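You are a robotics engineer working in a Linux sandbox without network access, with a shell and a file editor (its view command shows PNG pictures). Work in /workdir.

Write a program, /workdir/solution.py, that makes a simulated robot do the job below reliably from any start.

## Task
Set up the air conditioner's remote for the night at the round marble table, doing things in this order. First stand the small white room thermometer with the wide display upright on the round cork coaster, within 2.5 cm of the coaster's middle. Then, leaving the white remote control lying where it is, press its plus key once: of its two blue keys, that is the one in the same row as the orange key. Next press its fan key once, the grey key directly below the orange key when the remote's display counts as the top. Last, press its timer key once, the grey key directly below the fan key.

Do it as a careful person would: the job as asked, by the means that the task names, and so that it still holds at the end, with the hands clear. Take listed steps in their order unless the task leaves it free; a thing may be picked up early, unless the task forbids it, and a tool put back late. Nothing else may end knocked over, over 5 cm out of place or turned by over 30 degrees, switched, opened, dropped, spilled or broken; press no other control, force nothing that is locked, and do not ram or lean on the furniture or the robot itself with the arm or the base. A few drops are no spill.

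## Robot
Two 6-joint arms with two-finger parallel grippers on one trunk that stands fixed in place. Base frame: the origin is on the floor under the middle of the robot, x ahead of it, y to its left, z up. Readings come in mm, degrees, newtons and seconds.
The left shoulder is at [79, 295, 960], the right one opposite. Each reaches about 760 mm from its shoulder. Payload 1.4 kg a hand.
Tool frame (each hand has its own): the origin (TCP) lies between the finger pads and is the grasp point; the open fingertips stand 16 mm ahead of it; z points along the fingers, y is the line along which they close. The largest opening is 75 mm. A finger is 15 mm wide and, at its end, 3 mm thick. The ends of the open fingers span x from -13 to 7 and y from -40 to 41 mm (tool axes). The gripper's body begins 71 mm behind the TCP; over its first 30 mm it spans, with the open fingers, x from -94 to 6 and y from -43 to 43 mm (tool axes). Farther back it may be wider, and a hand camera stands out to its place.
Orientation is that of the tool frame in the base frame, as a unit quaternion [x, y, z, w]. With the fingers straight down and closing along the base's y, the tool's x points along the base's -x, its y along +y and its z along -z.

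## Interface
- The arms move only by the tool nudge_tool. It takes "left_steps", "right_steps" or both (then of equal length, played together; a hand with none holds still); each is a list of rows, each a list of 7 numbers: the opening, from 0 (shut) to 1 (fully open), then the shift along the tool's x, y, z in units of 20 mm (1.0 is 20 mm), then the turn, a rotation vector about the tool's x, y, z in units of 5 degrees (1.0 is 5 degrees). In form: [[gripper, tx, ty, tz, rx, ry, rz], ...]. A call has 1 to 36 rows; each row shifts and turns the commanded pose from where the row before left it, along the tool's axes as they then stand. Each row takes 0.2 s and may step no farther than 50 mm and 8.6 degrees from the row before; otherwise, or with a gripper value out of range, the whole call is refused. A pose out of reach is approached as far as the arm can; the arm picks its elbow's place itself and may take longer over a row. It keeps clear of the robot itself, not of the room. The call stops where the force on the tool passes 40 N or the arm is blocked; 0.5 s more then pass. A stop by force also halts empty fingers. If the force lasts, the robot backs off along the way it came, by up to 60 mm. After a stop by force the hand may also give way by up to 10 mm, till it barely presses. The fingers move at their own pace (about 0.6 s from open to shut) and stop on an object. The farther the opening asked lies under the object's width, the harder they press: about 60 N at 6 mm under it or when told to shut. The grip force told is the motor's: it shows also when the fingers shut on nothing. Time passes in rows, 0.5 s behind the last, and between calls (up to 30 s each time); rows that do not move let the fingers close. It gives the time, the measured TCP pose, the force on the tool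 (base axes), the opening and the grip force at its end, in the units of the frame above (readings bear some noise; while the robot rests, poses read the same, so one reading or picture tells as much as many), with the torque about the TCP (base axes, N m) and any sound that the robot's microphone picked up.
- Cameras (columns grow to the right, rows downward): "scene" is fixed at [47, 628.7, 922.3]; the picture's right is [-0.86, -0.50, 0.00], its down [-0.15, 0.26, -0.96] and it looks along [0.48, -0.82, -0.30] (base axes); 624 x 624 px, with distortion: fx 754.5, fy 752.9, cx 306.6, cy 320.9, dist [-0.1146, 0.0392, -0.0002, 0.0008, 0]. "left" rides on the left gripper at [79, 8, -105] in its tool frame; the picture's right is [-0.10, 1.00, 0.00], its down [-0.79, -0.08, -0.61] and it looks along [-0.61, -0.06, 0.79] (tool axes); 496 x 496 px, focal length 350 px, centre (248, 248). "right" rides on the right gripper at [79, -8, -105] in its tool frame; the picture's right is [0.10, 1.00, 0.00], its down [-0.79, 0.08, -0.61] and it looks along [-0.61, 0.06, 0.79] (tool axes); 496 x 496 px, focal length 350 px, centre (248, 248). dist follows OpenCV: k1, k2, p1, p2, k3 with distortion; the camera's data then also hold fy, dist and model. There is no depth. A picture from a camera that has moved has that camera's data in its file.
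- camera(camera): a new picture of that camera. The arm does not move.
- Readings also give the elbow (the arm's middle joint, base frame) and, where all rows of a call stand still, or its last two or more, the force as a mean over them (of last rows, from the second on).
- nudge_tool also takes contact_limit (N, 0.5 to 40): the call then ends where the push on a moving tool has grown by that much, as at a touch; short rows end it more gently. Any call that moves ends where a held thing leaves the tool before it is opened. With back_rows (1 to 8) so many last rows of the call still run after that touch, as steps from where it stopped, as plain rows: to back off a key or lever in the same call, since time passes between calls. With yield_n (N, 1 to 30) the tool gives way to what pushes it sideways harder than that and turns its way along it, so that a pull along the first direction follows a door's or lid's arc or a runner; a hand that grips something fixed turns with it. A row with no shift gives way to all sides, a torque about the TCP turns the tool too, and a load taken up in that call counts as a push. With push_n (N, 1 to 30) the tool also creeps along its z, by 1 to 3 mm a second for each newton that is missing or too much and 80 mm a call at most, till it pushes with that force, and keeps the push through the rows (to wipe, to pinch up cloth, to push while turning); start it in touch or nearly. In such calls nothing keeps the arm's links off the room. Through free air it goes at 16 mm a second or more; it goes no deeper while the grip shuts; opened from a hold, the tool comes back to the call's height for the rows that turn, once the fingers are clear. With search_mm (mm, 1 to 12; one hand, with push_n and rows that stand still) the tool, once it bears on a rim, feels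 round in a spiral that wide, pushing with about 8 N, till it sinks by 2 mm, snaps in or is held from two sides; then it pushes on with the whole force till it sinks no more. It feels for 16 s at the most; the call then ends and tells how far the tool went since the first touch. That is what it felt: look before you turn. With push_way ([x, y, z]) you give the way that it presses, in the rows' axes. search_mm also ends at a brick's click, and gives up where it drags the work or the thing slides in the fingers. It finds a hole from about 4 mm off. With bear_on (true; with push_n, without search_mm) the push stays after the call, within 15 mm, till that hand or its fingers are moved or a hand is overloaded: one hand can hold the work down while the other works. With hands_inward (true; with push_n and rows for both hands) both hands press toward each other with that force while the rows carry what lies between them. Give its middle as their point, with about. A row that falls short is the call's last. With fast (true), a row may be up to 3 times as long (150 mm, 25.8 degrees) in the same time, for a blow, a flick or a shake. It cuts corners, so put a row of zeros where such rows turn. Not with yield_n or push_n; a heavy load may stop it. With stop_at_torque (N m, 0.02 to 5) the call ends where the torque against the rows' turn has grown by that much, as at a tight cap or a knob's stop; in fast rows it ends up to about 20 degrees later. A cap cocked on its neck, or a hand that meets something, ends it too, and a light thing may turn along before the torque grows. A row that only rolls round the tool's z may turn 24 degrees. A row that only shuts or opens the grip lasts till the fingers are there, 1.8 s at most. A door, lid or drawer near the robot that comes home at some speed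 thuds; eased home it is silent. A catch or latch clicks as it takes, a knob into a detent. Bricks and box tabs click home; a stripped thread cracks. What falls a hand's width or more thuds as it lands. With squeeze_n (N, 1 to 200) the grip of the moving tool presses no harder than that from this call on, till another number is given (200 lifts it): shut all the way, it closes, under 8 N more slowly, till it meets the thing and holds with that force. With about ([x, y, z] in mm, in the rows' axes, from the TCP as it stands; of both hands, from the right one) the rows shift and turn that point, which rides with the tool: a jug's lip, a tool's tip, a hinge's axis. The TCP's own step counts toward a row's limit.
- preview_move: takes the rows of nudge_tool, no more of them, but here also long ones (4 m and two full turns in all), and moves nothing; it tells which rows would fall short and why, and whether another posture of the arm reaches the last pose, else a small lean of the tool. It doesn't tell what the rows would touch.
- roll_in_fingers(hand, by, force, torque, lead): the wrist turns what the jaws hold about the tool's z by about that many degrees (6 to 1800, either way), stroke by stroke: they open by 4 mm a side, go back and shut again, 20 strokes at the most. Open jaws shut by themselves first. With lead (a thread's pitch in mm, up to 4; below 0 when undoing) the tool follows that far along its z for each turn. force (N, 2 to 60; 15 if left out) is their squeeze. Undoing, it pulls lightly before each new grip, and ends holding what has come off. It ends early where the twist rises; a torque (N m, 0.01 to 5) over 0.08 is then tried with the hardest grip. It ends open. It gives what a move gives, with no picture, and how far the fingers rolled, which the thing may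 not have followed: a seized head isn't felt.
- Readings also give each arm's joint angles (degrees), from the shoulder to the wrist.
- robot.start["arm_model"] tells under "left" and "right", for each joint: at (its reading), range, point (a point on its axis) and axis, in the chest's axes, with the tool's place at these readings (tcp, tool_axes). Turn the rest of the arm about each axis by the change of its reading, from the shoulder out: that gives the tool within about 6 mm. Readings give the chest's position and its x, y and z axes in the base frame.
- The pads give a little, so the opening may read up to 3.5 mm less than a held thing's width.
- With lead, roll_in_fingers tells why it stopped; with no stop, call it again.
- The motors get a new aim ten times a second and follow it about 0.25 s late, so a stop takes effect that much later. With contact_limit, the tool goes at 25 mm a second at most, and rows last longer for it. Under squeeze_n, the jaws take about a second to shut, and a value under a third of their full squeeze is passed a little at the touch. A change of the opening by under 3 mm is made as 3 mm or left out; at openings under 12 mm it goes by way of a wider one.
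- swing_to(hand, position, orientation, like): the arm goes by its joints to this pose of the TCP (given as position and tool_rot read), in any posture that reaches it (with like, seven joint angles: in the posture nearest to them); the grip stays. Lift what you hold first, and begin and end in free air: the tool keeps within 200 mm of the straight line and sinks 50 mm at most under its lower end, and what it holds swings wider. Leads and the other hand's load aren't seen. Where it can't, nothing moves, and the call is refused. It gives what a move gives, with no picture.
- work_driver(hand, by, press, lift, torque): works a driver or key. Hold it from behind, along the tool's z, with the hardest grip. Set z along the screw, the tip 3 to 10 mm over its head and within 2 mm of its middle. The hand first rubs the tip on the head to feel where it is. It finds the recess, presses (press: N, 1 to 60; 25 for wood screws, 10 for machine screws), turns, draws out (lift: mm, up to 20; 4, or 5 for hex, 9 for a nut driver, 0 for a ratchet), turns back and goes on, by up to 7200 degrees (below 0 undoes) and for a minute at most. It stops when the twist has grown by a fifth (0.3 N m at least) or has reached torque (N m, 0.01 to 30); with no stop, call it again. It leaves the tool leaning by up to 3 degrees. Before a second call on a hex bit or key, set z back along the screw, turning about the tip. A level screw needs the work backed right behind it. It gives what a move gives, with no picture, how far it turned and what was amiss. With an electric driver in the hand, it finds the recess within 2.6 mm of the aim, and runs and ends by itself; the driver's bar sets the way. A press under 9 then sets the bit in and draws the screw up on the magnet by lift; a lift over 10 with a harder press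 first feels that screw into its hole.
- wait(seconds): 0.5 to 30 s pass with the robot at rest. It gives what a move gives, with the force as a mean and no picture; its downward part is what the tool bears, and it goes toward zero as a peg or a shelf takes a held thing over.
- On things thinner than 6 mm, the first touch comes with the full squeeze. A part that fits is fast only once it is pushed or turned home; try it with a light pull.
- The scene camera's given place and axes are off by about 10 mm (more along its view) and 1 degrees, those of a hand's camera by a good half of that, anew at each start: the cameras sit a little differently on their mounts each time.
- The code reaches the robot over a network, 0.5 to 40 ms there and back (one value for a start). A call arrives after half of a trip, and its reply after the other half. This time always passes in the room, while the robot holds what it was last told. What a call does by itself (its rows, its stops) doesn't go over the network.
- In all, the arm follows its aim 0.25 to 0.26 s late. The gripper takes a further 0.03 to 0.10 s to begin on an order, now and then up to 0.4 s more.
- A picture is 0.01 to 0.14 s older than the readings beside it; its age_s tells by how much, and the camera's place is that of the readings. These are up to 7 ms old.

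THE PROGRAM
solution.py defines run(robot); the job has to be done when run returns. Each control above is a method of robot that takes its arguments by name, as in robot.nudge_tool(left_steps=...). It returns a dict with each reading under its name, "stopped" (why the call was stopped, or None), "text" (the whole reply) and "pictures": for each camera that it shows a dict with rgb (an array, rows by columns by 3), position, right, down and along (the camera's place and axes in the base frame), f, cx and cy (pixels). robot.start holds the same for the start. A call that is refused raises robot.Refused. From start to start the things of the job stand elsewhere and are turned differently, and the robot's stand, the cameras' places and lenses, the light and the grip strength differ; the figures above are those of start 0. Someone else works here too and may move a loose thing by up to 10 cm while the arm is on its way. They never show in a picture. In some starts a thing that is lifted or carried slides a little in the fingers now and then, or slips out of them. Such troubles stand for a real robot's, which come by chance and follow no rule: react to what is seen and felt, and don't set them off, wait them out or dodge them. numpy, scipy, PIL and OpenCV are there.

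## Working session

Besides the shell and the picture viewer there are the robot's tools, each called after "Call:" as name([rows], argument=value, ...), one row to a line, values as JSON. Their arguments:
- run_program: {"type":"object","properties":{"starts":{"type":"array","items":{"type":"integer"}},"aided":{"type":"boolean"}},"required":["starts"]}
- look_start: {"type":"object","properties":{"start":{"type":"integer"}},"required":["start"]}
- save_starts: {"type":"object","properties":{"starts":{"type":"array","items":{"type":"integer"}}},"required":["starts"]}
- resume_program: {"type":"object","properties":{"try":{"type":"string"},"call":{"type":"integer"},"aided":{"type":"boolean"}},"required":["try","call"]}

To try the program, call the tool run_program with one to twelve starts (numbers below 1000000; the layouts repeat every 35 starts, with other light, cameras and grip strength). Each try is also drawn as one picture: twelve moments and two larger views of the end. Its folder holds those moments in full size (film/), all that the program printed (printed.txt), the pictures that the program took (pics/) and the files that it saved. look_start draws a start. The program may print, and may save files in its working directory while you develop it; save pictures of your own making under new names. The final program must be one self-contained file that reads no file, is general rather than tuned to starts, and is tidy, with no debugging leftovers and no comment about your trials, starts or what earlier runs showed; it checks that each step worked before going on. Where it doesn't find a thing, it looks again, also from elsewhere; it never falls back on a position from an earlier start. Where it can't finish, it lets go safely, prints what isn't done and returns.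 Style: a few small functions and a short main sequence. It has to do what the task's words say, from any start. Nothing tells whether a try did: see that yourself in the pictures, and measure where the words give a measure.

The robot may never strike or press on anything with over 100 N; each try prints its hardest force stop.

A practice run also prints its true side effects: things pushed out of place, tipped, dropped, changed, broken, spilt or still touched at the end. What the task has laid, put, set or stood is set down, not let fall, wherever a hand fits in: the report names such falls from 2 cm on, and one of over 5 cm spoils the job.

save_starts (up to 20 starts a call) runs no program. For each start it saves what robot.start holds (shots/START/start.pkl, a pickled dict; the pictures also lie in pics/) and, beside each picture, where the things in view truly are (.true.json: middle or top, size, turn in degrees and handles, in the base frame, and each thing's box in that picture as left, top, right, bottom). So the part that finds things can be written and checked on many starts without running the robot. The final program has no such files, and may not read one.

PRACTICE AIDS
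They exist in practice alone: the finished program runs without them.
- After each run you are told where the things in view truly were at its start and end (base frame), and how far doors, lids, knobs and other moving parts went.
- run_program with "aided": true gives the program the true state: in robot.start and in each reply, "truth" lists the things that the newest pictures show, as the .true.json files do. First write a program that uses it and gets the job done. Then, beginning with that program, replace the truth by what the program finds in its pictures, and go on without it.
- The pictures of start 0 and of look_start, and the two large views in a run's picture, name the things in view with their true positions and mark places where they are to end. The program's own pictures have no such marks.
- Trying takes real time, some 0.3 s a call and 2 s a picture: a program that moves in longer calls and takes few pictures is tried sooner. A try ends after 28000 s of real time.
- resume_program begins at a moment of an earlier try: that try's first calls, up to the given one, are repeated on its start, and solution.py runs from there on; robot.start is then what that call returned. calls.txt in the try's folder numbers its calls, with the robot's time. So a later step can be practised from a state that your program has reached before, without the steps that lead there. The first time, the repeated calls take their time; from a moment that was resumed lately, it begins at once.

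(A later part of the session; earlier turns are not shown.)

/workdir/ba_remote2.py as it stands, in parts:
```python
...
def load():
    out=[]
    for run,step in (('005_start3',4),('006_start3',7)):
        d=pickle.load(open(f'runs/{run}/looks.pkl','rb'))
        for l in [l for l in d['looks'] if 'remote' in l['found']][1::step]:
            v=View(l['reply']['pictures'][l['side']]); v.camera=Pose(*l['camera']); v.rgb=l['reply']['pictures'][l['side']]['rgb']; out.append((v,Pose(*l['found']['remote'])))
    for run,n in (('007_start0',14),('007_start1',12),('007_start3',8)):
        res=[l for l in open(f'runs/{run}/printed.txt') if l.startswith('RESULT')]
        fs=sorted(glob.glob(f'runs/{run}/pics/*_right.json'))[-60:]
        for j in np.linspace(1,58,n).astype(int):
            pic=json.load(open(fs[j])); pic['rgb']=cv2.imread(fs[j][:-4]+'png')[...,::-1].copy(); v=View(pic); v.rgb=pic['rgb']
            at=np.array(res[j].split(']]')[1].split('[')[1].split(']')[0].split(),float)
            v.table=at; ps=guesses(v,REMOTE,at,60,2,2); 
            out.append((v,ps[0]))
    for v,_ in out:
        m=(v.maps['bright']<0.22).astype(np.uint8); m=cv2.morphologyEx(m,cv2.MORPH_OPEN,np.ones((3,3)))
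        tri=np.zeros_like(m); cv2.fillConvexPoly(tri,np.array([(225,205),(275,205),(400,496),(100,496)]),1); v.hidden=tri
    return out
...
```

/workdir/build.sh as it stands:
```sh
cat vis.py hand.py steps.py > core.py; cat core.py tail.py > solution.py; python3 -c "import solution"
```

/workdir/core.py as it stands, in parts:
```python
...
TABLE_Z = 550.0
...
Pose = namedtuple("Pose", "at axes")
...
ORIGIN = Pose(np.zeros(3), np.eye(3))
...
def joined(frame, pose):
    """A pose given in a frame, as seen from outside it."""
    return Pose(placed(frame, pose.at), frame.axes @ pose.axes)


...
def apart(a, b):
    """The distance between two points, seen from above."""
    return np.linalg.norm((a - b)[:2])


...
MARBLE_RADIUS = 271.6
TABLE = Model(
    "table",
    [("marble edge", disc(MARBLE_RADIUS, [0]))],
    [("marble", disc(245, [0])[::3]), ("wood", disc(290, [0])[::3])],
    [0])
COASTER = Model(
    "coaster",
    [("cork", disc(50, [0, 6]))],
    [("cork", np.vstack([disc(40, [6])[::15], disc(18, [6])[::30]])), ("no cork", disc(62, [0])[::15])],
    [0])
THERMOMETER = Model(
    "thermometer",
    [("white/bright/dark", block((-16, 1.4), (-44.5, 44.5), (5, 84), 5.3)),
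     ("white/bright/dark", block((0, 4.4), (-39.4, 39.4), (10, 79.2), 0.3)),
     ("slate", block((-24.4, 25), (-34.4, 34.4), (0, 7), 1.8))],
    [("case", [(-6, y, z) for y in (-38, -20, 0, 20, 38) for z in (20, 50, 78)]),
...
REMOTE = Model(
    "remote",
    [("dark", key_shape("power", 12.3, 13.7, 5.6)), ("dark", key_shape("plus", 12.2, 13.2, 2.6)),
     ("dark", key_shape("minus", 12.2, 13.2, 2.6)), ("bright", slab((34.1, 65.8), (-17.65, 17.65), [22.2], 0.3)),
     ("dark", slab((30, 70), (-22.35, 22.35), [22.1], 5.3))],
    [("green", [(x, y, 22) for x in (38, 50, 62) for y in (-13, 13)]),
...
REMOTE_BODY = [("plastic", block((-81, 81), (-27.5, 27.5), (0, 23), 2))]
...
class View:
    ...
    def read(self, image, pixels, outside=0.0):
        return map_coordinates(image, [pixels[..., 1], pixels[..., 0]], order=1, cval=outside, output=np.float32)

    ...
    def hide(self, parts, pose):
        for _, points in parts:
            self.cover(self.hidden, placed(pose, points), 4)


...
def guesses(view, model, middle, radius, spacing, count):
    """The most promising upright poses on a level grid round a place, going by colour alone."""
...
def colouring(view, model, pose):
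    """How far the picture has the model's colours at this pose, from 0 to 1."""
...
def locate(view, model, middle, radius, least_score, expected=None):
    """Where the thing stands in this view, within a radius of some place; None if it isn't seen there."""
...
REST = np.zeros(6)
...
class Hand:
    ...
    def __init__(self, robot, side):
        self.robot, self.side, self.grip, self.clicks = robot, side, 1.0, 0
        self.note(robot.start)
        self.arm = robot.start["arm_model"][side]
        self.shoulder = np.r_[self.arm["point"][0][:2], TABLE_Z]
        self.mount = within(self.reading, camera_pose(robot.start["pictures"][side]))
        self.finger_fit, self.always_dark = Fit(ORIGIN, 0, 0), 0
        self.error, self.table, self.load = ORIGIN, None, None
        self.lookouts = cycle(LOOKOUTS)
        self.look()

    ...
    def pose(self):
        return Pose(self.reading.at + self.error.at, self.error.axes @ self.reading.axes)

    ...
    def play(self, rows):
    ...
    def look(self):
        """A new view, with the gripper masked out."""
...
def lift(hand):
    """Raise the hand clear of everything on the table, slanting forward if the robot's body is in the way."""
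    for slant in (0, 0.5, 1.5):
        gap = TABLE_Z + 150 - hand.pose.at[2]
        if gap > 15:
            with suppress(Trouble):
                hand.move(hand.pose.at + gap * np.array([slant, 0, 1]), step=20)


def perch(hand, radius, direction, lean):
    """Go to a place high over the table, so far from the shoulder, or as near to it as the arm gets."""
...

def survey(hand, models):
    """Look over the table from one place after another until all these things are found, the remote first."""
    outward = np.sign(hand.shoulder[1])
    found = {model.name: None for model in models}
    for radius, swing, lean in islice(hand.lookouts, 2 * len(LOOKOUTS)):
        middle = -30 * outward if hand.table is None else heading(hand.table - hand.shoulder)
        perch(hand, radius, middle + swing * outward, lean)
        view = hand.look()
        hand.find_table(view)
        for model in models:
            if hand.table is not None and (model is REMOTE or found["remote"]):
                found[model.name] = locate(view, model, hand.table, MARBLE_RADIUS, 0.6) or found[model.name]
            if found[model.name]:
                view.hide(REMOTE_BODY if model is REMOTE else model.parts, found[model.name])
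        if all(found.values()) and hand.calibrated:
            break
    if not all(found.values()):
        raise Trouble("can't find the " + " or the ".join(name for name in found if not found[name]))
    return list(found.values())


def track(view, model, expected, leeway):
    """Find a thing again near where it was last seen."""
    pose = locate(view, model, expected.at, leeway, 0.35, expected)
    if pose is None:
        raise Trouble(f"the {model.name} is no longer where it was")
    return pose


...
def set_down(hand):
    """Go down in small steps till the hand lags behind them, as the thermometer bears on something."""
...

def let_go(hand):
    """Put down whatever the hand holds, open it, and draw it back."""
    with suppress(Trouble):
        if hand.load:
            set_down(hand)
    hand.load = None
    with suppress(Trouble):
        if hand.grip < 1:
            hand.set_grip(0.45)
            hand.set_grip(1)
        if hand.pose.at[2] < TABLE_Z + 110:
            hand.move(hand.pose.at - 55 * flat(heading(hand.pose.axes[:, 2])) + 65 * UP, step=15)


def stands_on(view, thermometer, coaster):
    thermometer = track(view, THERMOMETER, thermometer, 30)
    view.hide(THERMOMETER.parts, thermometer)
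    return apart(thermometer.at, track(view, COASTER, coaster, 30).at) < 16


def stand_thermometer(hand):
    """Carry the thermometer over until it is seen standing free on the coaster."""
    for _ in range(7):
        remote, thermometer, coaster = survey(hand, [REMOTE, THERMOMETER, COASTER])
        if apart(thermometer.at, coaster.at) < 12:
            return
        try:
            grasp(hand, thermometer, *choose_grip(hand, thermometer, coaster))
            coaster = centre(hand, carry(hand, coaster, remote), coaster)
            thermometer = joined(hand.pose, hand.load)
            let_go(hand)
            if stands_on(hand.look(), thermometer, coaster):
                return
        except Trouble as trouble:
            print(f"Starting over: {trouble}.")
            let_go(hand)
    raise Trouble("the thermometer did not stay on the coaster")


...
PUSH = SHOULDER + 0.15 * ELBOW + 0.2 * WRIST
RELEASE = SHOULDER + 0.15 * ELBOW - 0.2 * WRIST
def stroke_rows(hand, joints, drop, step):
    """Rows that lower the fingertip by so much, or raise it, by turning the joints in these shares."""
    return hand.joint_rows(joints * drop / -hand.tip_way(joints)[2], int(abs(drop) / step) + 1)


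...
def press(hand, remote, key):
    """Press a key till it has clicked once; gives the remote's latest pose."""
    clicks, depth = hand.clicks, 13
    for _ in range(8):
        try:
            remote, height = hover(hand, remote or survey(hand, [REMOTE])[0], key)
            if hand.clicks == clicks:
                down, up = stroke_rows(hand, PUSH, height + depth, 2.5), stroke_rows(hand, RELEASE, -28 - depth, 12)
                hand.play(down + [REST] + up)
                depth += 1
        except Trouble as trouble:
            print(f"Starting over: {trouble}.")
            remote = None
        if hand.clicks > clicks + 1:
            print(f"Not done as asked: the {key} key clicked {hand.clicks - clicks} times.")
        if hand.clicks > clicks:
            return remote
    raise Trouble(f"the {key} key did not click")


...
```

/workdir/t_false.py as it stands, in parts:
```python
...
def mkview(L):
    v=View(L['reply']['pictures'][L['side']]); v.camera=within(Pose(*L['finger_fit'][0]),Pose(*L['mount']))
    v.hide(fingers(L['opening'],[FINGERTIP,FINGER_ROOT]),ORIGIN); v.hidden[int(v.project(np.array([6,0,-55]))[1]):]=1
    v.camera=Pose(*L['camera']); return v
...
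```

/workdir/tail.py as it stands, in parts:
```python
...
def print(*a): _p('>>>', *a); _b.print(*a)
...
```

```bash
cd /workdir && grep -H -i -E "starting over|not done" runs/0[2-3]*/printed.txt | sed 's#runs/##; s#/printed.txt##' | cut -c1-150 | tail -70
```

```text
020_start8:Starting over: the thermometer is no longer where it was.
022_start21:Starting over: the thermometer is no longer where it was.
022_start21:Starting over: the remote is no longer where it was.
023_start36:Starting over: the thermometer hangs too low in the fingers.
023_start58:Starting over: the thermometer is no longer where it was.
023_start58:Starting over: the thermometer is no longer where it was.
026_start106:Not done: plus, fan, timer, because the plus key did not click.
026_start107:Starting over: the thermometer is no longer where it was.
026_start115:Starting over: the thermometer is no longer where it was.
027_start118:Starting over: the thermometer is no longer where it was.
027_start118:Starting over: the thermometer hangs too low in the fingers.
027_start118:Starting over: the thermometer hangs too low in the fingers.
027_start120:Starting over: the thermometer is no longer where it was.
027_start124:Not done as asked: the plus key clicked 2 times.
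027_start126:Starting over: the thermometer is no longer where it was.
027_start126:Starting over: the thermometer hangs too low in the fingers.
031_start128:Starting over: the thermometer hangs too low in the fingers.
031_start140:Starting over: the thermometer is no longer where it was.
034_start29:Starting over: the thermometer hangs too low in the fingers.
034_start29:Starting over: the thermometer hangs too low in the fingers.
034_start34:Starting over: the thermometer is no longer where it was.
034_start34:Starting over: the left arm can't get there.
```

View /workdir/runs/034_start34/film.png

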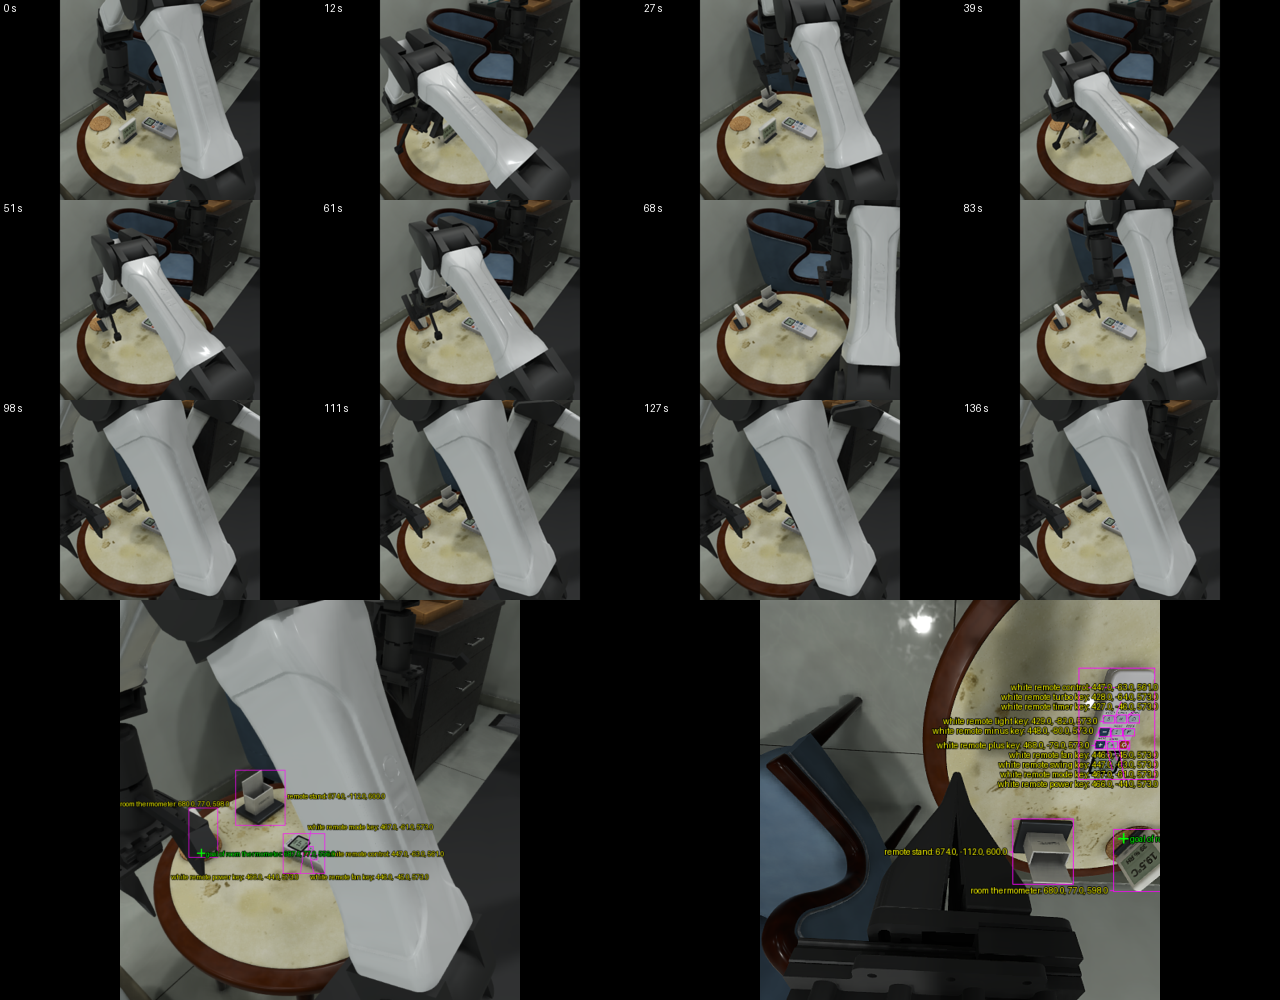

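```bash
cd /workdir && cat > t_false2.py <<'EOF'
import pickle,glob,sys,numpy as np
from multiprocessing import Pool
import core as C
from core import *
from t_false import mkview, LOG
def job(f):
    out=[]
    for i,L in enumerate(pickle.load(open(f,'rb'))['looks']):
        if L['where']!='survey' or 'remote' not in L['found']: continue
        for M in (REMOTE,THERMOMETER,COASTER):
            if M.name not in L['found']: continue
            v=mkview(L); T=Pose(*L['found'][M.name])
            table=np.array(L['table']) if L['table'] is not None else None
            if table is None:
                t=guesses(v,TABLE,np.r_[L['tool'][0][:2],TABLE_Z],400,10,1)[0]; table=t.at
            if M is not REMOTE: v.hide(REMOTE_BODY,Pose(*L['found']['remote']))
            if M is COASTER and 'thermometer' in L['found']: v.hide(THERMOMETER.parts,Pose(*L['found']['thermometer']))
            def sc():
                LOG.clear(); p=C.locate(v,M,table,MARBLE_RADIUS,0)
                if p is None: return 0,None
                return max(r.match*colouring(v,M,r.pose)*min(1,2*r.seen) for r in LOG if apart(r.pose.at,table)<MARBLE_RADIUS),p
            s1,_=sc()
            v.hide(REMOTE_BODY if M is REMOTE else M.parts,T)
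            s2,p=sc()
            out.append((f[5:-10],i,M.name,s1,s2,None if p is None else round(apart(p.at,T.at))))
    return out
if __name__=='__main__':
    fs=sorted(sum((glob.glob(f'runs/{r}_*/looks.pkl') for r in sys.argv[1:]),[]))
    R=sum(Pool(3).map(job,fs),[])
    for n in ('remote','thermometer','coaster'):
        r=[x for x in R if x[2]==n]
        print(n,len(r),'true',np.quantile([x[3] for x in r],[0,.02,.1,.5]).round(2),'false',np.quantile([x[4] for x in r],[.5,.9,.98,1]).round(2))
        for x in sorted(r,key=lambda x:-x[4])[:5]: print('   ',x[:3],round(x[3],2),round(x[4],2),x[5])
EOF
nproc; time python3 t_false2.py 026 027 031 033
```

```text
2
remote 80 true [0.65 0.69 0.77 0.86] false [0.09 0.2  0.24 0.32]
    ('027_start125', 16, 'remote') 0.96 0.32 226
    ('027_start119', 15, 'remote') 0.94 0.25 215
    ('026_start110', 15, 'remote') 0.97 0.23 278
    ('026_start107', 20, 'remote') 0.93 0.22 175
    ('026_start106', 14, 'remote') 0.94 0.21 257
thermometer 41 true [0.24 0.52 0.62 0.72] false [0.22 0.43 0.47 0.47]
    ('027_start126', 2, 'thermometer') 0.72 0.47 349
    ('027_start118', 4, 'thermometer') 0.79 0.47 335
    ('026_start108', 2, 'thermometer') 0.62 0.44 353
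    ('026_start115', 2, 'thermometer') 0.72 0.44 300
    ('031_start128', 11, 'thermometer') 0.83 0.43 255
coaster 44 true [0.84 0.89 0.96 1.  ] false [0.1  0.14 0.17 0.18]
    ('026_start105', 3, 'coaster') 1.0 0.18 240
    ('031_start124', 3, 'coaster') 0.95 0.17 236
    ('027_start123', 3, 'coaster') 1.0 0.17 304
    ('027_start106', 2, 'coaster') 1.0 0.17 203
    ('027_start127', 2, 'coaster') 0.95 0.14 30
real	1m32.852s
user	2m53.918s
sys	0m1.417s
```

```bash
cd /workdir && cat > t_mv.py <<'EOF'
import pickle,glob,numpy as np
for f in sorted(glob.glob('runs/0[23]*/looks.pkl')):
    try: L=pickle.load(open(f,'rb'))['looks']
    except Exception: continue
    s=f[5:-10]; out=[]
    for n in ('coaster','remote'):
        P=[np.array(l['found'][n][0]) for l in L if n in l['found']]
        if len(P)>1:
            d=np.linalg.norm(np.diff(np.array(P)[:,:2],axis=0),axis=1)
            if d.max()>38: out.append((n,int(d.max()),int(d.argmax())))
    C=[np.array(l['found']['coaster'][0]) for l in L if 'coaster' in l['found']]
    r=np.linalg.norm(C[-1][:2]-[79,295]) if C else 0
    if out or r>615: print(s,out,int(r))
EOF
python3 t_mv.py; grep -n "def centre" -A14 steps.py; grep -n "def choose_grip" -A10 steps.py
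```

```text
021_start13 [] 618
021_start16 [] 623
022_start18 [] 634
026_start108 [] 632
027_start121 [] 623
027_start123 [] 632
140:def centre(hand, view, coaster):
141-    """Bring the held thermometer just over the coaster's middle, coming lower as it gets nearer."""
142-    for _ in range(8):
143-        coaster = hand.level(view, upright(track(view, COASTER, coaster, 130)))
144-        foot, direction = foot_of(hand), heading(coaster.at - hand.shoulder)
145-        goal = coaster.at - 3 * flat(direction)
146-        gap = apart(goal, foot)
147-        if gap < 6 and foot[2] < TABLE_Z + 16:
148-            return coaster
149-        goal += (foot - goal) * (1, 1, 0) * (0.3 if gap > 50 else 0) + UP * np.interp(gap, (10, 50), (12, 25))
150-        view = carry_to(hand, goal, direction, None if gap > 50 else 2.5)
151-    raise Trouble("the thermometer did not settle over the coaster")
152-
153-
154-def set_down(hand):
70:def choose_grip(hand, thermometer, coaster):
71-    """A lean that will reach out to the coaster, if the arm can take the thermometer so; askew as a last resort."""
72-    wanted = np.interp(apart(coaster.at, hand.shoulder), (550, 640), (30, 50))
73-    for lean, skew in ((wanted, 0), (30, 0), (20, 0), (45, 12), (10, 0), (45, 24)):
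74-        far, near = (grip_pose(hand, thermometer, lean, skew, distance) for distance in (128, -10))
75-        if hand.can_play(hand.rows_for(far.at - hand.pose.at, far.axes) + [np.r_[within(far, near).at / 20, 0, 0, 0]]):
76-            return lean, skew
77-    raise Trouble("the thermometer is out of reach")
78-
79-
80-def grasp(hand, thermometer, lean, skew):
```

```bash
cd /workdir && cp steps.py steps_034.py && cp hand.py hand_034.py && cp vis.py vis_034.py && python3 - <<'EOF'
s=open('steps.py').read()
def rep(a,b):
    global s
    assert s.count(a)==1,(a,s.count(a)); s=s.replace(a,b)
rep('''def survey(hand, models):
''','''def spot(hand, view, model):
    """Find a thing anywhere on the table; a poorer match will do at the place where it was last known to be."""
    pose, last = locate(view, model, hand.table, MARBLE_RADIUS, 0.6), hand.known.get(model.name)
    return locate(view, model, last.at, 30, 0.4, last) if last and not pose else pose


def survey(hand, models):
''')
rep('''locate(view, model, hand.table, MARBLE_RADIUS, 0.6) or found[model.name]''','''spot(hand, view, model) or found[model.name]''')
rep('''    return list(found.values())
''','''    hand.known.update(found)
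    return list(found.values())
''')
rep('''def track(view, model, expected, leeway):
    """Find a thing again near where it was last seen."""
    pose = locate(view, model, expected.at, leeway, 0.35, expected)
''','''def track(view, model, expected, leeway):
    """Find a thing again near where it was last seen."""
    pose = locate(view, model, expected.at, leeway, 0.3 if model is THERMOMETER else 0.35, expected)
''')
rep('''    with suppress(Trouble):
        if hand.load:
            set_down(hand)
    hand.load = None
''','''    if hand.load:
        with suppress(Trouble):
            set_down(hand)
        hand.known["thermometer"], hand.load = joined(hand.pose, hand.load), None
''')
rep('''            thermometer = joined(hand.pose, hand.load)
            let_go(hand)
            if stands_on(hand.look(), thermometer, coaster):
''','''            let_go(hand)
            if stands_on(hand.look(), hand.known["thermometer"], coaster):
''')
rep('''                down, up = stroke_rows(hand, PUSH, height + depth, 2.5), stroke_rows(hand, RELEASE, -28 - depth, 12)
                hand.play(down + [REST] + up)
''','''                down, up = stroke_rows(hand, PUSH, height + depth, 2.5), stroke_rows(hand, RELEASE, -28 - depth, 12)
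                hand.play(down)
                hand.play(up)
''')
open('steps.py','w').write(s)
s=open('hand.py').read()
rep('''        self.error, self.table, self.load = ORIGIN, None, None
''','''        self.error, self.table, self.load, self.known = ORIGIN, None, None, {}
''')
open('hand.py','w').write(s)
EOF
sh build.sh; diff core.py final_v1.py
```

```text
321c321
<         self.error, self.table, self.load, self.known = ORIGIN, None, None, {}
---
>         self.error, self.table, self.load = ORIGIN, None, None
462,467d461
< def spot(hand, view, model):
<     """Find a thing anywhere on the table; a poorer match will do at the place where it was last known to be."""
<     pose, last = locate(view, model, hand.table, MARBLE_RADIUS, 0.6), hand.known.get(model.name)
<     return locate(view, model, last.at, 30, 0.4, last) if last and not pose else pose
< 
< 
479c473
<                 found[model.name] = spot(hand, view, model) or found[model.name]
---
>                 found[model.name] = locate(view, model, hand.table, MARBLE_RADIUS, 0.6) or found[model.name]
486d479
<     hand.known.update(found)
492c485
<     pose = locate(view, model, expected.at, leeway, 0.3 if model is THERMOMETER else 0.35, expected)
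---
>     pose = locate(view, model, expected.at, leeway, 0.35, expected)
608,609c601,602
<     if hand.load:
<         with suppress(Trouble):
---
>     with suppress(Trouble):
>         if hand.load:
611c604
<         hand.known["thermometer"], hand.load = joined(hand.pose, hand.load), None
---
>     hand.load = None
634a628
>             thermometer = joined(hand.pose, hand.load)
636c630
<             if stands_on(hand.look(), hand.known["thermometer"], coaster):
---
>             if stands_on(hand.look(), thermometer, coaster):
688,689c682
<                 hand.play(down)
<                 hand.play(up)
---
>                 hand.play(down + [REST] + up)
```

Call:
run_program(starts=[69,104,139,174], aided=true)

```text
start 69: the program ran to its end; ended at 131 s after 109 calls; force stops 0; side effects: none; picture: runs/037_start69/film.png
truly, at the start (base frame, mm): room thermometer middle [529.0, 54.0, 592.0], turned -90.0 degrees; coaster top [687.0, 77.0, 556.0], turned 23.0 degrees; white remote plus key middle [468.0, -79.0, 573.0], slid to -0.0 (shut 0.0, open 1.0); white remote fan key middle [446.0, -45.0, 573.0], slid to -0.0 (shut 0.0, open 1.0); white remote timer key middle [427.0, -46.0, 573.0], slid to -0.0 (shut 0.0, open 1.0); white remote light key middle [429.0, -82.0, 573.0], slid to -0.0 (shut 0.0, open 1.0); white remote minus key middle [448.0, -80.0, 573.0], slid to -0.0 (shut 0.0, open 1.0); white remote turbo key middle [428.0, -64.0, 573.0], slid to -0.0 (shut 0.0, open 1.0); white remote swing key middle [447.0, -63.0, 573.0], slid to -0.0 (shut 0.0, open 1.0); white remote mode key middle [467.0, -61.0, 573.0], slid to -0.0 (shut 0.0, open 1.0); white remote control middle [447.0, -63.0, 561.0], turned -86.0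 degrees; white remote power key middle [466.0, -44.0, 573.0], slid to -0.0 (shut 0.0, open 1.0); round marble table middle [494.0, -32.0, 275.0], turned -90.0 degrees; remote stand middle [674.0, -112.0, 600.0], turned -90.0 degrees; coaster middle [687.0, 77.0, 553.0], turned 23.0 degrees
truly, at the end (base frame, mm): room thermometer middle [696.0, 72.0, 598.0], turned -17.0 degrees; coaster top [687.0, 76.0, 556.0], turned 23.0 degrees; white remote plus key middle [468.0, -79.0, 573.0], slid to -0.0 (shut 0.0, open 1.0); white remote fan key middle [446.0, -45.0, 573.0], slid to -0.0 (shut 0.0, open 1.0); white remote timer key middle [427.0, -47.0, 573.0], slid to -0.0 (shut 0.0, open 1.0); white remote light key middle [429.0, -82.0, 573.0], slid to -0.0 (shut 0.0, open 1.0); white remote minus key middle [448.0, -80.0, 573.0], slid to -0.0 (shut 0.0, open 1.0); white remote turbo key middle [428.0, -64.0, 573.0], slid to -0.0 (shut 0.0, open 1.0); white remote swing key middle [447.0, -63.0, 573.0], slid to -0.0 (shut 0.0, open 1.0); white remote mode key middle [467.0, -61.0, 573.0], slid to -0.0 (shut 0.0, open 1.0); white remote control middle [447.0, -63.0, 561.0], turned -86.0 degrees; white remote power key middle [466.0, -44.0, 573.0], slid to -0.0 (shut 0.0, open 1.0); remote stand middle [674.0, -112.0, 600.0], turned -90.0 degrees
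truly, parts that move: white remote plus key slides from 0 (shut) to 1 (open) mm: -0 at the start, -0 to 1.2 on the way, -0 at the end; white remote fan key slides from 0 (shut) to 1 (open) mm: -0 at the start, -0 to 1.2 on the way, -0 at the end; white remote timer key slides from 0 (shut) to 1 (open) mm: -0 at the start, -0 to 1.2 on the way, -0 at the end; white remote light key slides from 0 (shut) to 1 (open) mm: -0 at the start, -0 to -0 on the way, -0 at the end; white remote minus key slides from 0 (shut) to 1 (open) mm: -0 at the start, -0 to -0 on the way, -0 at the end; white remote turbo key slides from 0 (shut) to 1 (open) mm: -0 at the start, -0 to -0 on the way, -0 at the end; white remote swing key slides from 0 (shut) to 1 (open) mm: -0 at the start, -0 to -0 on the way, -0 at the end; white remote mode key slides from 0 (shut) to 1 (open) mm: -0 at the start, -0 to -0 on the way, -0 at the end
Starting over: the thermometer hangs too low in the fingers.
Starting over: the left arm can't get there.
heard 1 1 1 looks 36

start 104: the program ran to its end; ended at 113 s after 94 calls; force stops 0; side effects: none; picture: runs/037_start104/film.png
truly, at the start (base frame, mm): room thermometer middle [529.0, 54.0, 592.0], turned -90.0 degrees; coaster top [687.0, 77.0, 556.0], turned 23.0 degrees; white remote plus key middle [468.0, -79.0, 573.0], slid to -0.0 (shut 0.0, open 1.0); white remote fan key middle [446.0, -45.0, 573.0], slid to -0.0 (shut 0.0, open 1.0); white remote timer key middle [427.0, -46.0, 573.0], slid to -0.0 (shut 0.0, open 1.0); white remote light key middle [429.0, -82.0, 573.0], slid to -0.0 (shut 0.0, open 1.0); white remote minus key middle [448.0, -80.0, 573.0], slid to -0.0 (shut 0.0, open 1.0); white remote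 turbo key middle [428.0, -64.0, 573.0], slid to -0.0 (shut 0.0, open 1.0); white remote swing key middle [447.0, -63.0, 573.0], slid to -0.0 (shut 0.0, open 1.0); white remote mode key middle [467.0, -61.0, 573.0], slid to -0.0 (shut 0.0, open 1.0); white remote power key middle [466.0, -44.0, 573.0], slid to -0.0 (shut 0.0, open 1.0); white remote control middle [447.0, -63.0, 561.0], turned -86.0 degrees; coaster middle [687.0, 77.0, 553.0], turned 23.0 degrees; remote stand middle [674.0, -112.0, 600.0], turned -90.0 degrees; round marble table middle [494.0, -32.0, 275.0], turned -90.0 degrees
truly, at the end (base frame, mm): room thermometer middle [708.0, 73.0, 598.0], turned -18.0 degrees; coaster top [687.0, 77.0, 556.0], turned 23.0 degrees; white remote plus key middle [468.0, -79.0, 573.0], slid to -0.0 (shut 0.0, open 1.0); white remote fan key middle [446.0, -45.0, 573.0], slid to -0.0 (shut 0.0, open 1.0); white remote timer key middle [427.0, -46.0, 573.0], slid to -0.0 (shut 0.0, open 1.0); white remote light key middle [429.0, -82.0, 573.0], slid to -0.0 (shut 0.0, open 1.0); white remote minus key middle [448.0, -80.0, 573.0], slid to -0.0 (shut 0.0, open 1.0); white remote turbo key middle [428.0, -64.0, 573.0], slid to -0.0 (shut 0.0, open 1.0); white remote swing key middle [447.0, -63.0, 573.0], slid to -0.0 (shut 0.0, open 1.0); white remote mode key middle [467.0, -61.0, 573.0], slid to -0.0 (shut 0.0, open 1.0); white remote control middle [447.0, -63.0, 561.0], turned -86.0 degrees; white remote power key middle [466.0, -44.0, 573.0], slid to -0.0 (shut 0.0, open 1.0); remote stand middle [674.0, -112.0, 600.0], turned -90.0 degrees
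truly, parts that move: white remote plus key slides from 0 (shut) to 1 (open) mm: -0 at the start, -0 to 1.2 on the way, -0 at the end; white remote fan key slides from 0 (shut) to 1 (open) mm: -0 at the start, -0 to 1.2 on the way, -0 at the end; white remote timer key slides from 0 (shut) to 1 (open) mm: -0 at the start, -0 to 1.2 on the way, -0 at the end; white remote light key slides from 0 (shut) to 1 (open) mm: -0 at the start, -0 to -0 on the way, -0 at the end; white remote minus key slides from 0 (shut) to 1 (open) mm: -0 at the start, -0 to -0 on the way, -0 at the end; white remote turbo key slides from 0 (shut) to 1 (open) mm: -0 at the start, -0 to -0 on the way, -0 at the end; white remote swing key slides from 0 (shut) to 1 (open) mm: -0 at the start, -0 to -0 on the way, -0 at the end; white remote mode key slides from 0 (shut) to 1 (open) mm: -0 at the start, -0 to -0 on the way, -0 at the end
Starting over: the coaster is no longer where it was.
heard 1 1 1 looks 29

start 139: the program ran to its end; ended at 97 s after 84 calls; force stops 0; side effects: none; picture: runs/037_start139/film.png
truly, at the start (base frame, mm): room thermometer middle [529.0, 54.0, 592.0], turned -90.0 degrees; coaster top [687.0, 77.0, 556.0], turned 23.0 degrees; white remote plus key middle [468.0, -79.0, 573.0], slid to -0.0 (shut 0.0, open 1.0); white remote fan key middle [446.0, -45.0, 573.0], slid to -0.0 (shut 0.0, open 1.0); white remote timer key middle [427.0, -46.0, 573.0], slid to -0.0 (shut 0.0, open 1.0); white remote light key middle [429.0, -82.0, 573.0], slid to -0.0 (shut 0.0, open 1.0); white remote minus key middle [448.0, -80.0, 573.0], slid to -0.0 (shut 0.0, open 1.0); white remote turbo key middle [428.0, -64.0, 573.0], slid to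 -0.0 (shut 0.0, open 1.0); white remote swing key middle [447.0, -63.0, 573.0], slid to -0.0 (shut 0.0, open 1.0); white remote mode key middle [467.0, -61.0, 573.0], slid to -0.0 (shut 0.0, open 1.0); white remote control middle [447.0, -63.0, 561.0], turned -86.0 degrees; white remote power key middle [466.0, -44.0, 573.0], slid to -0.0 (shut 0.0, open 1.0); round marble table middle [494.0, -32.0, 275.0], turned -90.0 degrees; coaster middle [687.0, 77.0, 553.0], turned 23.0 degrees; remote stand middle [674.0, -112.0, 600.0], turned -90.0 degrees
truly, at the end (base frame, mm): room thermometer middle [687.0, 82.0, 598.0], turned -17.0 degrees; coaster top [689.0, 76.0, 556.0], turned 22.0 degrees; white remote plus key middle [468.0, -79.0, 573.0], slid to -0.0 (shut 0.0, open 1.0); white remote fan key middle [446.0, -45.0, 573.0], slid to -0.0 (shut 0.0, open 1.0); white remote timer key middle [427.0, -46.0, 573.0], slid to -0.0 (shut 0.0, open 1.0); white remote light key middle [429.0, -82.0, 573.0], slid to -0.0 (shut 0.0, open 1.0); white remote minus key middle [448.0, -80.0, 573.0], slid to -0.0 (shut 0.0, open 1.0); white remote turbo key middle [428.0, -64.0, 573.0], slid to -0.0 (shut 0.0, open 1.0); white remote swing key middle [447.0, -63.0, 573.0], slid to -0.0 (shut 0.0, open 1.0); white remote mode key middle [467.0, -61.0, 573.0], slid to -0.0 (shut 0.0, open 1.0); white remote control middle [447.0, -63.0, 561.0], turned -86.0 degrees; white remote power key middle [466.0, -44.0, 573.0], slid to -0.0 (shut 0.0, open 1.0); remote stand middle [674.0, -112.0, 600.0], turned -90.0 degrees
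truly, parts that move: white remote plus key slides from 0 (shut) to 1 (open) mm: -0 at the start, -0 to 1.2 on the way, -0 at the end; white remote fan key slides from 0 (shut) to 1 (open) mm: -0 at the start, -0 to 1.2 on the way, -0 at the end; white remote timer key slides from 0 (shut) to 1 (open) mm: -0 at the start, -0 to 1.2 on the way, -0 at the end; white remote light key slides from 0 (shut) to 1 (open) mm: -0 at the start, -0 to -0 on the way, -0 at the end; white remote minus key slides from 0 (shut) to 1 (open) mm: -0 at the start, -0 to -0 on the way, -0 at the end; white remote turbo key slides from 0 (shut) to 1 (open) mm: -0 at the start, -0 to -0 on the way, -0 at the end; white remote swing key slides from 0 (shut) to 1 (open) mm: -0 at the start, -0 to -0 on the way, -0 at the end; white remote mode key slides from 0 (shut) to 1 (open) mm: -0 at the start, -0 to -0 on the way, -0 at the end
heard 1 1 1 looks 27

start 174: the program ran to its end; ended at 96 s after 79 calls; force stops 0; side effects: none; picture: runs/037_start174/film.png
truly, at the start (base frame, mm): room thermometer middle [529.0, 54.0, 592.0], turned -90.0 degrees; coaster top [687.0, 77.0, 556.0], turned 23.0 degrees; white remote plus key middle [468.0, -79.0, 573.0], slid to -0.0 (shut 0.0, open 1.0); white remote fan key middle [446.0, -45.0, 573.0], slid to -0.0 (shut 0.0, open 1.0); white remote timer key middle [427.0, -46.0, 573.0], slid to -0.0 (shut 0.0, open 1.0); white remote light key middle [429.0, -82.0, 573.0], slid to -0.0 (shut 0.0, open 1.0); white remote minus key middle [448.0, -80.0, 573.0], slid to -0.0 (shut 0.0, open 1.0); white remote turbo key middle [428.0, -64.0, 573.0], slid to -0.0 (shut 0.0, open 1.0); white remote swing key middle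 [447.0, -63.0, 573.0], slid to -0.0 (shut 0.0, open 1.0); white remote mode key middle [467.0, -61.0, 573.0], slid to -0.0 (shut 0.0, open 1.0); white remote control middle [447.0, -63.0, 561.0], turned -86.0 degrees; white remote power key middle [466.0, -44.0, 573.0], slid to -0.0 (shut 0.0, open 1.0); remote stand middle [674.0, -112.0, 600.0], turned -90.0 degrees; round marble table middle [494.0, -32.0, 275.0], turned -90.0 degrees; coaster middle [687.0, 77.0, 553.0], turned 23.0 degrees
truly, at the end (base frame, mm): room thermometer middle [696.0, 71.0, 598.0], turned -15.0 degrees; coaster top [687.0, 77.0, 556.0], turned 23.0 degrees; white remote plus key middle [468.0, -79.0, 573.0], slid to -0.0 (shut 0.0, open 1.0); white remote fan key middle [446.0, -45.0, 573.0], slid to -0.0 (shut 0.0, open 1.0); white remote timer key middle [427.0, -46.0, 573.0], slid to -0.0 (shut 0.0, open 1.0); white remote light key middle [429.0, -82.0, 573.0], slid to -0.0 (shut 0.0, open 1.0); white remote minus key middle [448.0, -80.0, 573.0], slid to -0.0 (shut 0.0, open 1.0); white remote turbo key middle [428.0, -64.0, 573.0], slid to -0.0 (shut 0.0, open 1.0); white remote swing key middle [447.0, -63.0, 573.0], slid to -0.0 (shut 0.0, open 1.0); white remote mode key middle [467.0, -61.0, 573.0], slid to -0.0 (shut 0.0, open 1.0); white remote control middle [447.0, -63.0, 561.0], turned -86.0 degrees; white remote power key middle [466.0, -44.0, 573.0], slid to -0.0 (shut 0.0, open 1.0); remote stand middle [674.0, -112.0, 600.0], turned -90.0 degrees
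truly, parts that move: white remote plus key slides from 0 (shut) to 1 (open) mm: -0 at the start, -0 to 1.2 on the way, -0 at the end; white remote fan key slides from 0 (shut) to 1 (open) mm: -0 at the start, -0 to 1.2 on the way, -0 at the end; white remote timer key slides from 0 (shut) to 1 (open) mm: -0 at the start, -0 to 1.2 on the way, -0 at the end; white remote light key slides from 0 (shut) to 1 (open) mm: -0 at the start, -0 to -0 on the way, -0 at the end; white remote minus key slides from 0 (shut) to 1 (open) mm: -0 at the start, -0 to -0 on the way, -0 at the end; white remote turbo key slides from 0 (shut) to 1 (open) mm: -0 at the start, -0 to -0 on the way, -0 at the end; white remote swing key slides from 0 (shut) to 1 (open) mm: -0 at the start, -0 to -0 on the way, -0 at the end; white remote mode key slides from 0 (shut) to 1 (open) mm: -0 at the start, -0 to -0 on the way, -0 at the end
Starting over: the left arm can't get there.
heard 1 1 1 looks 28
```

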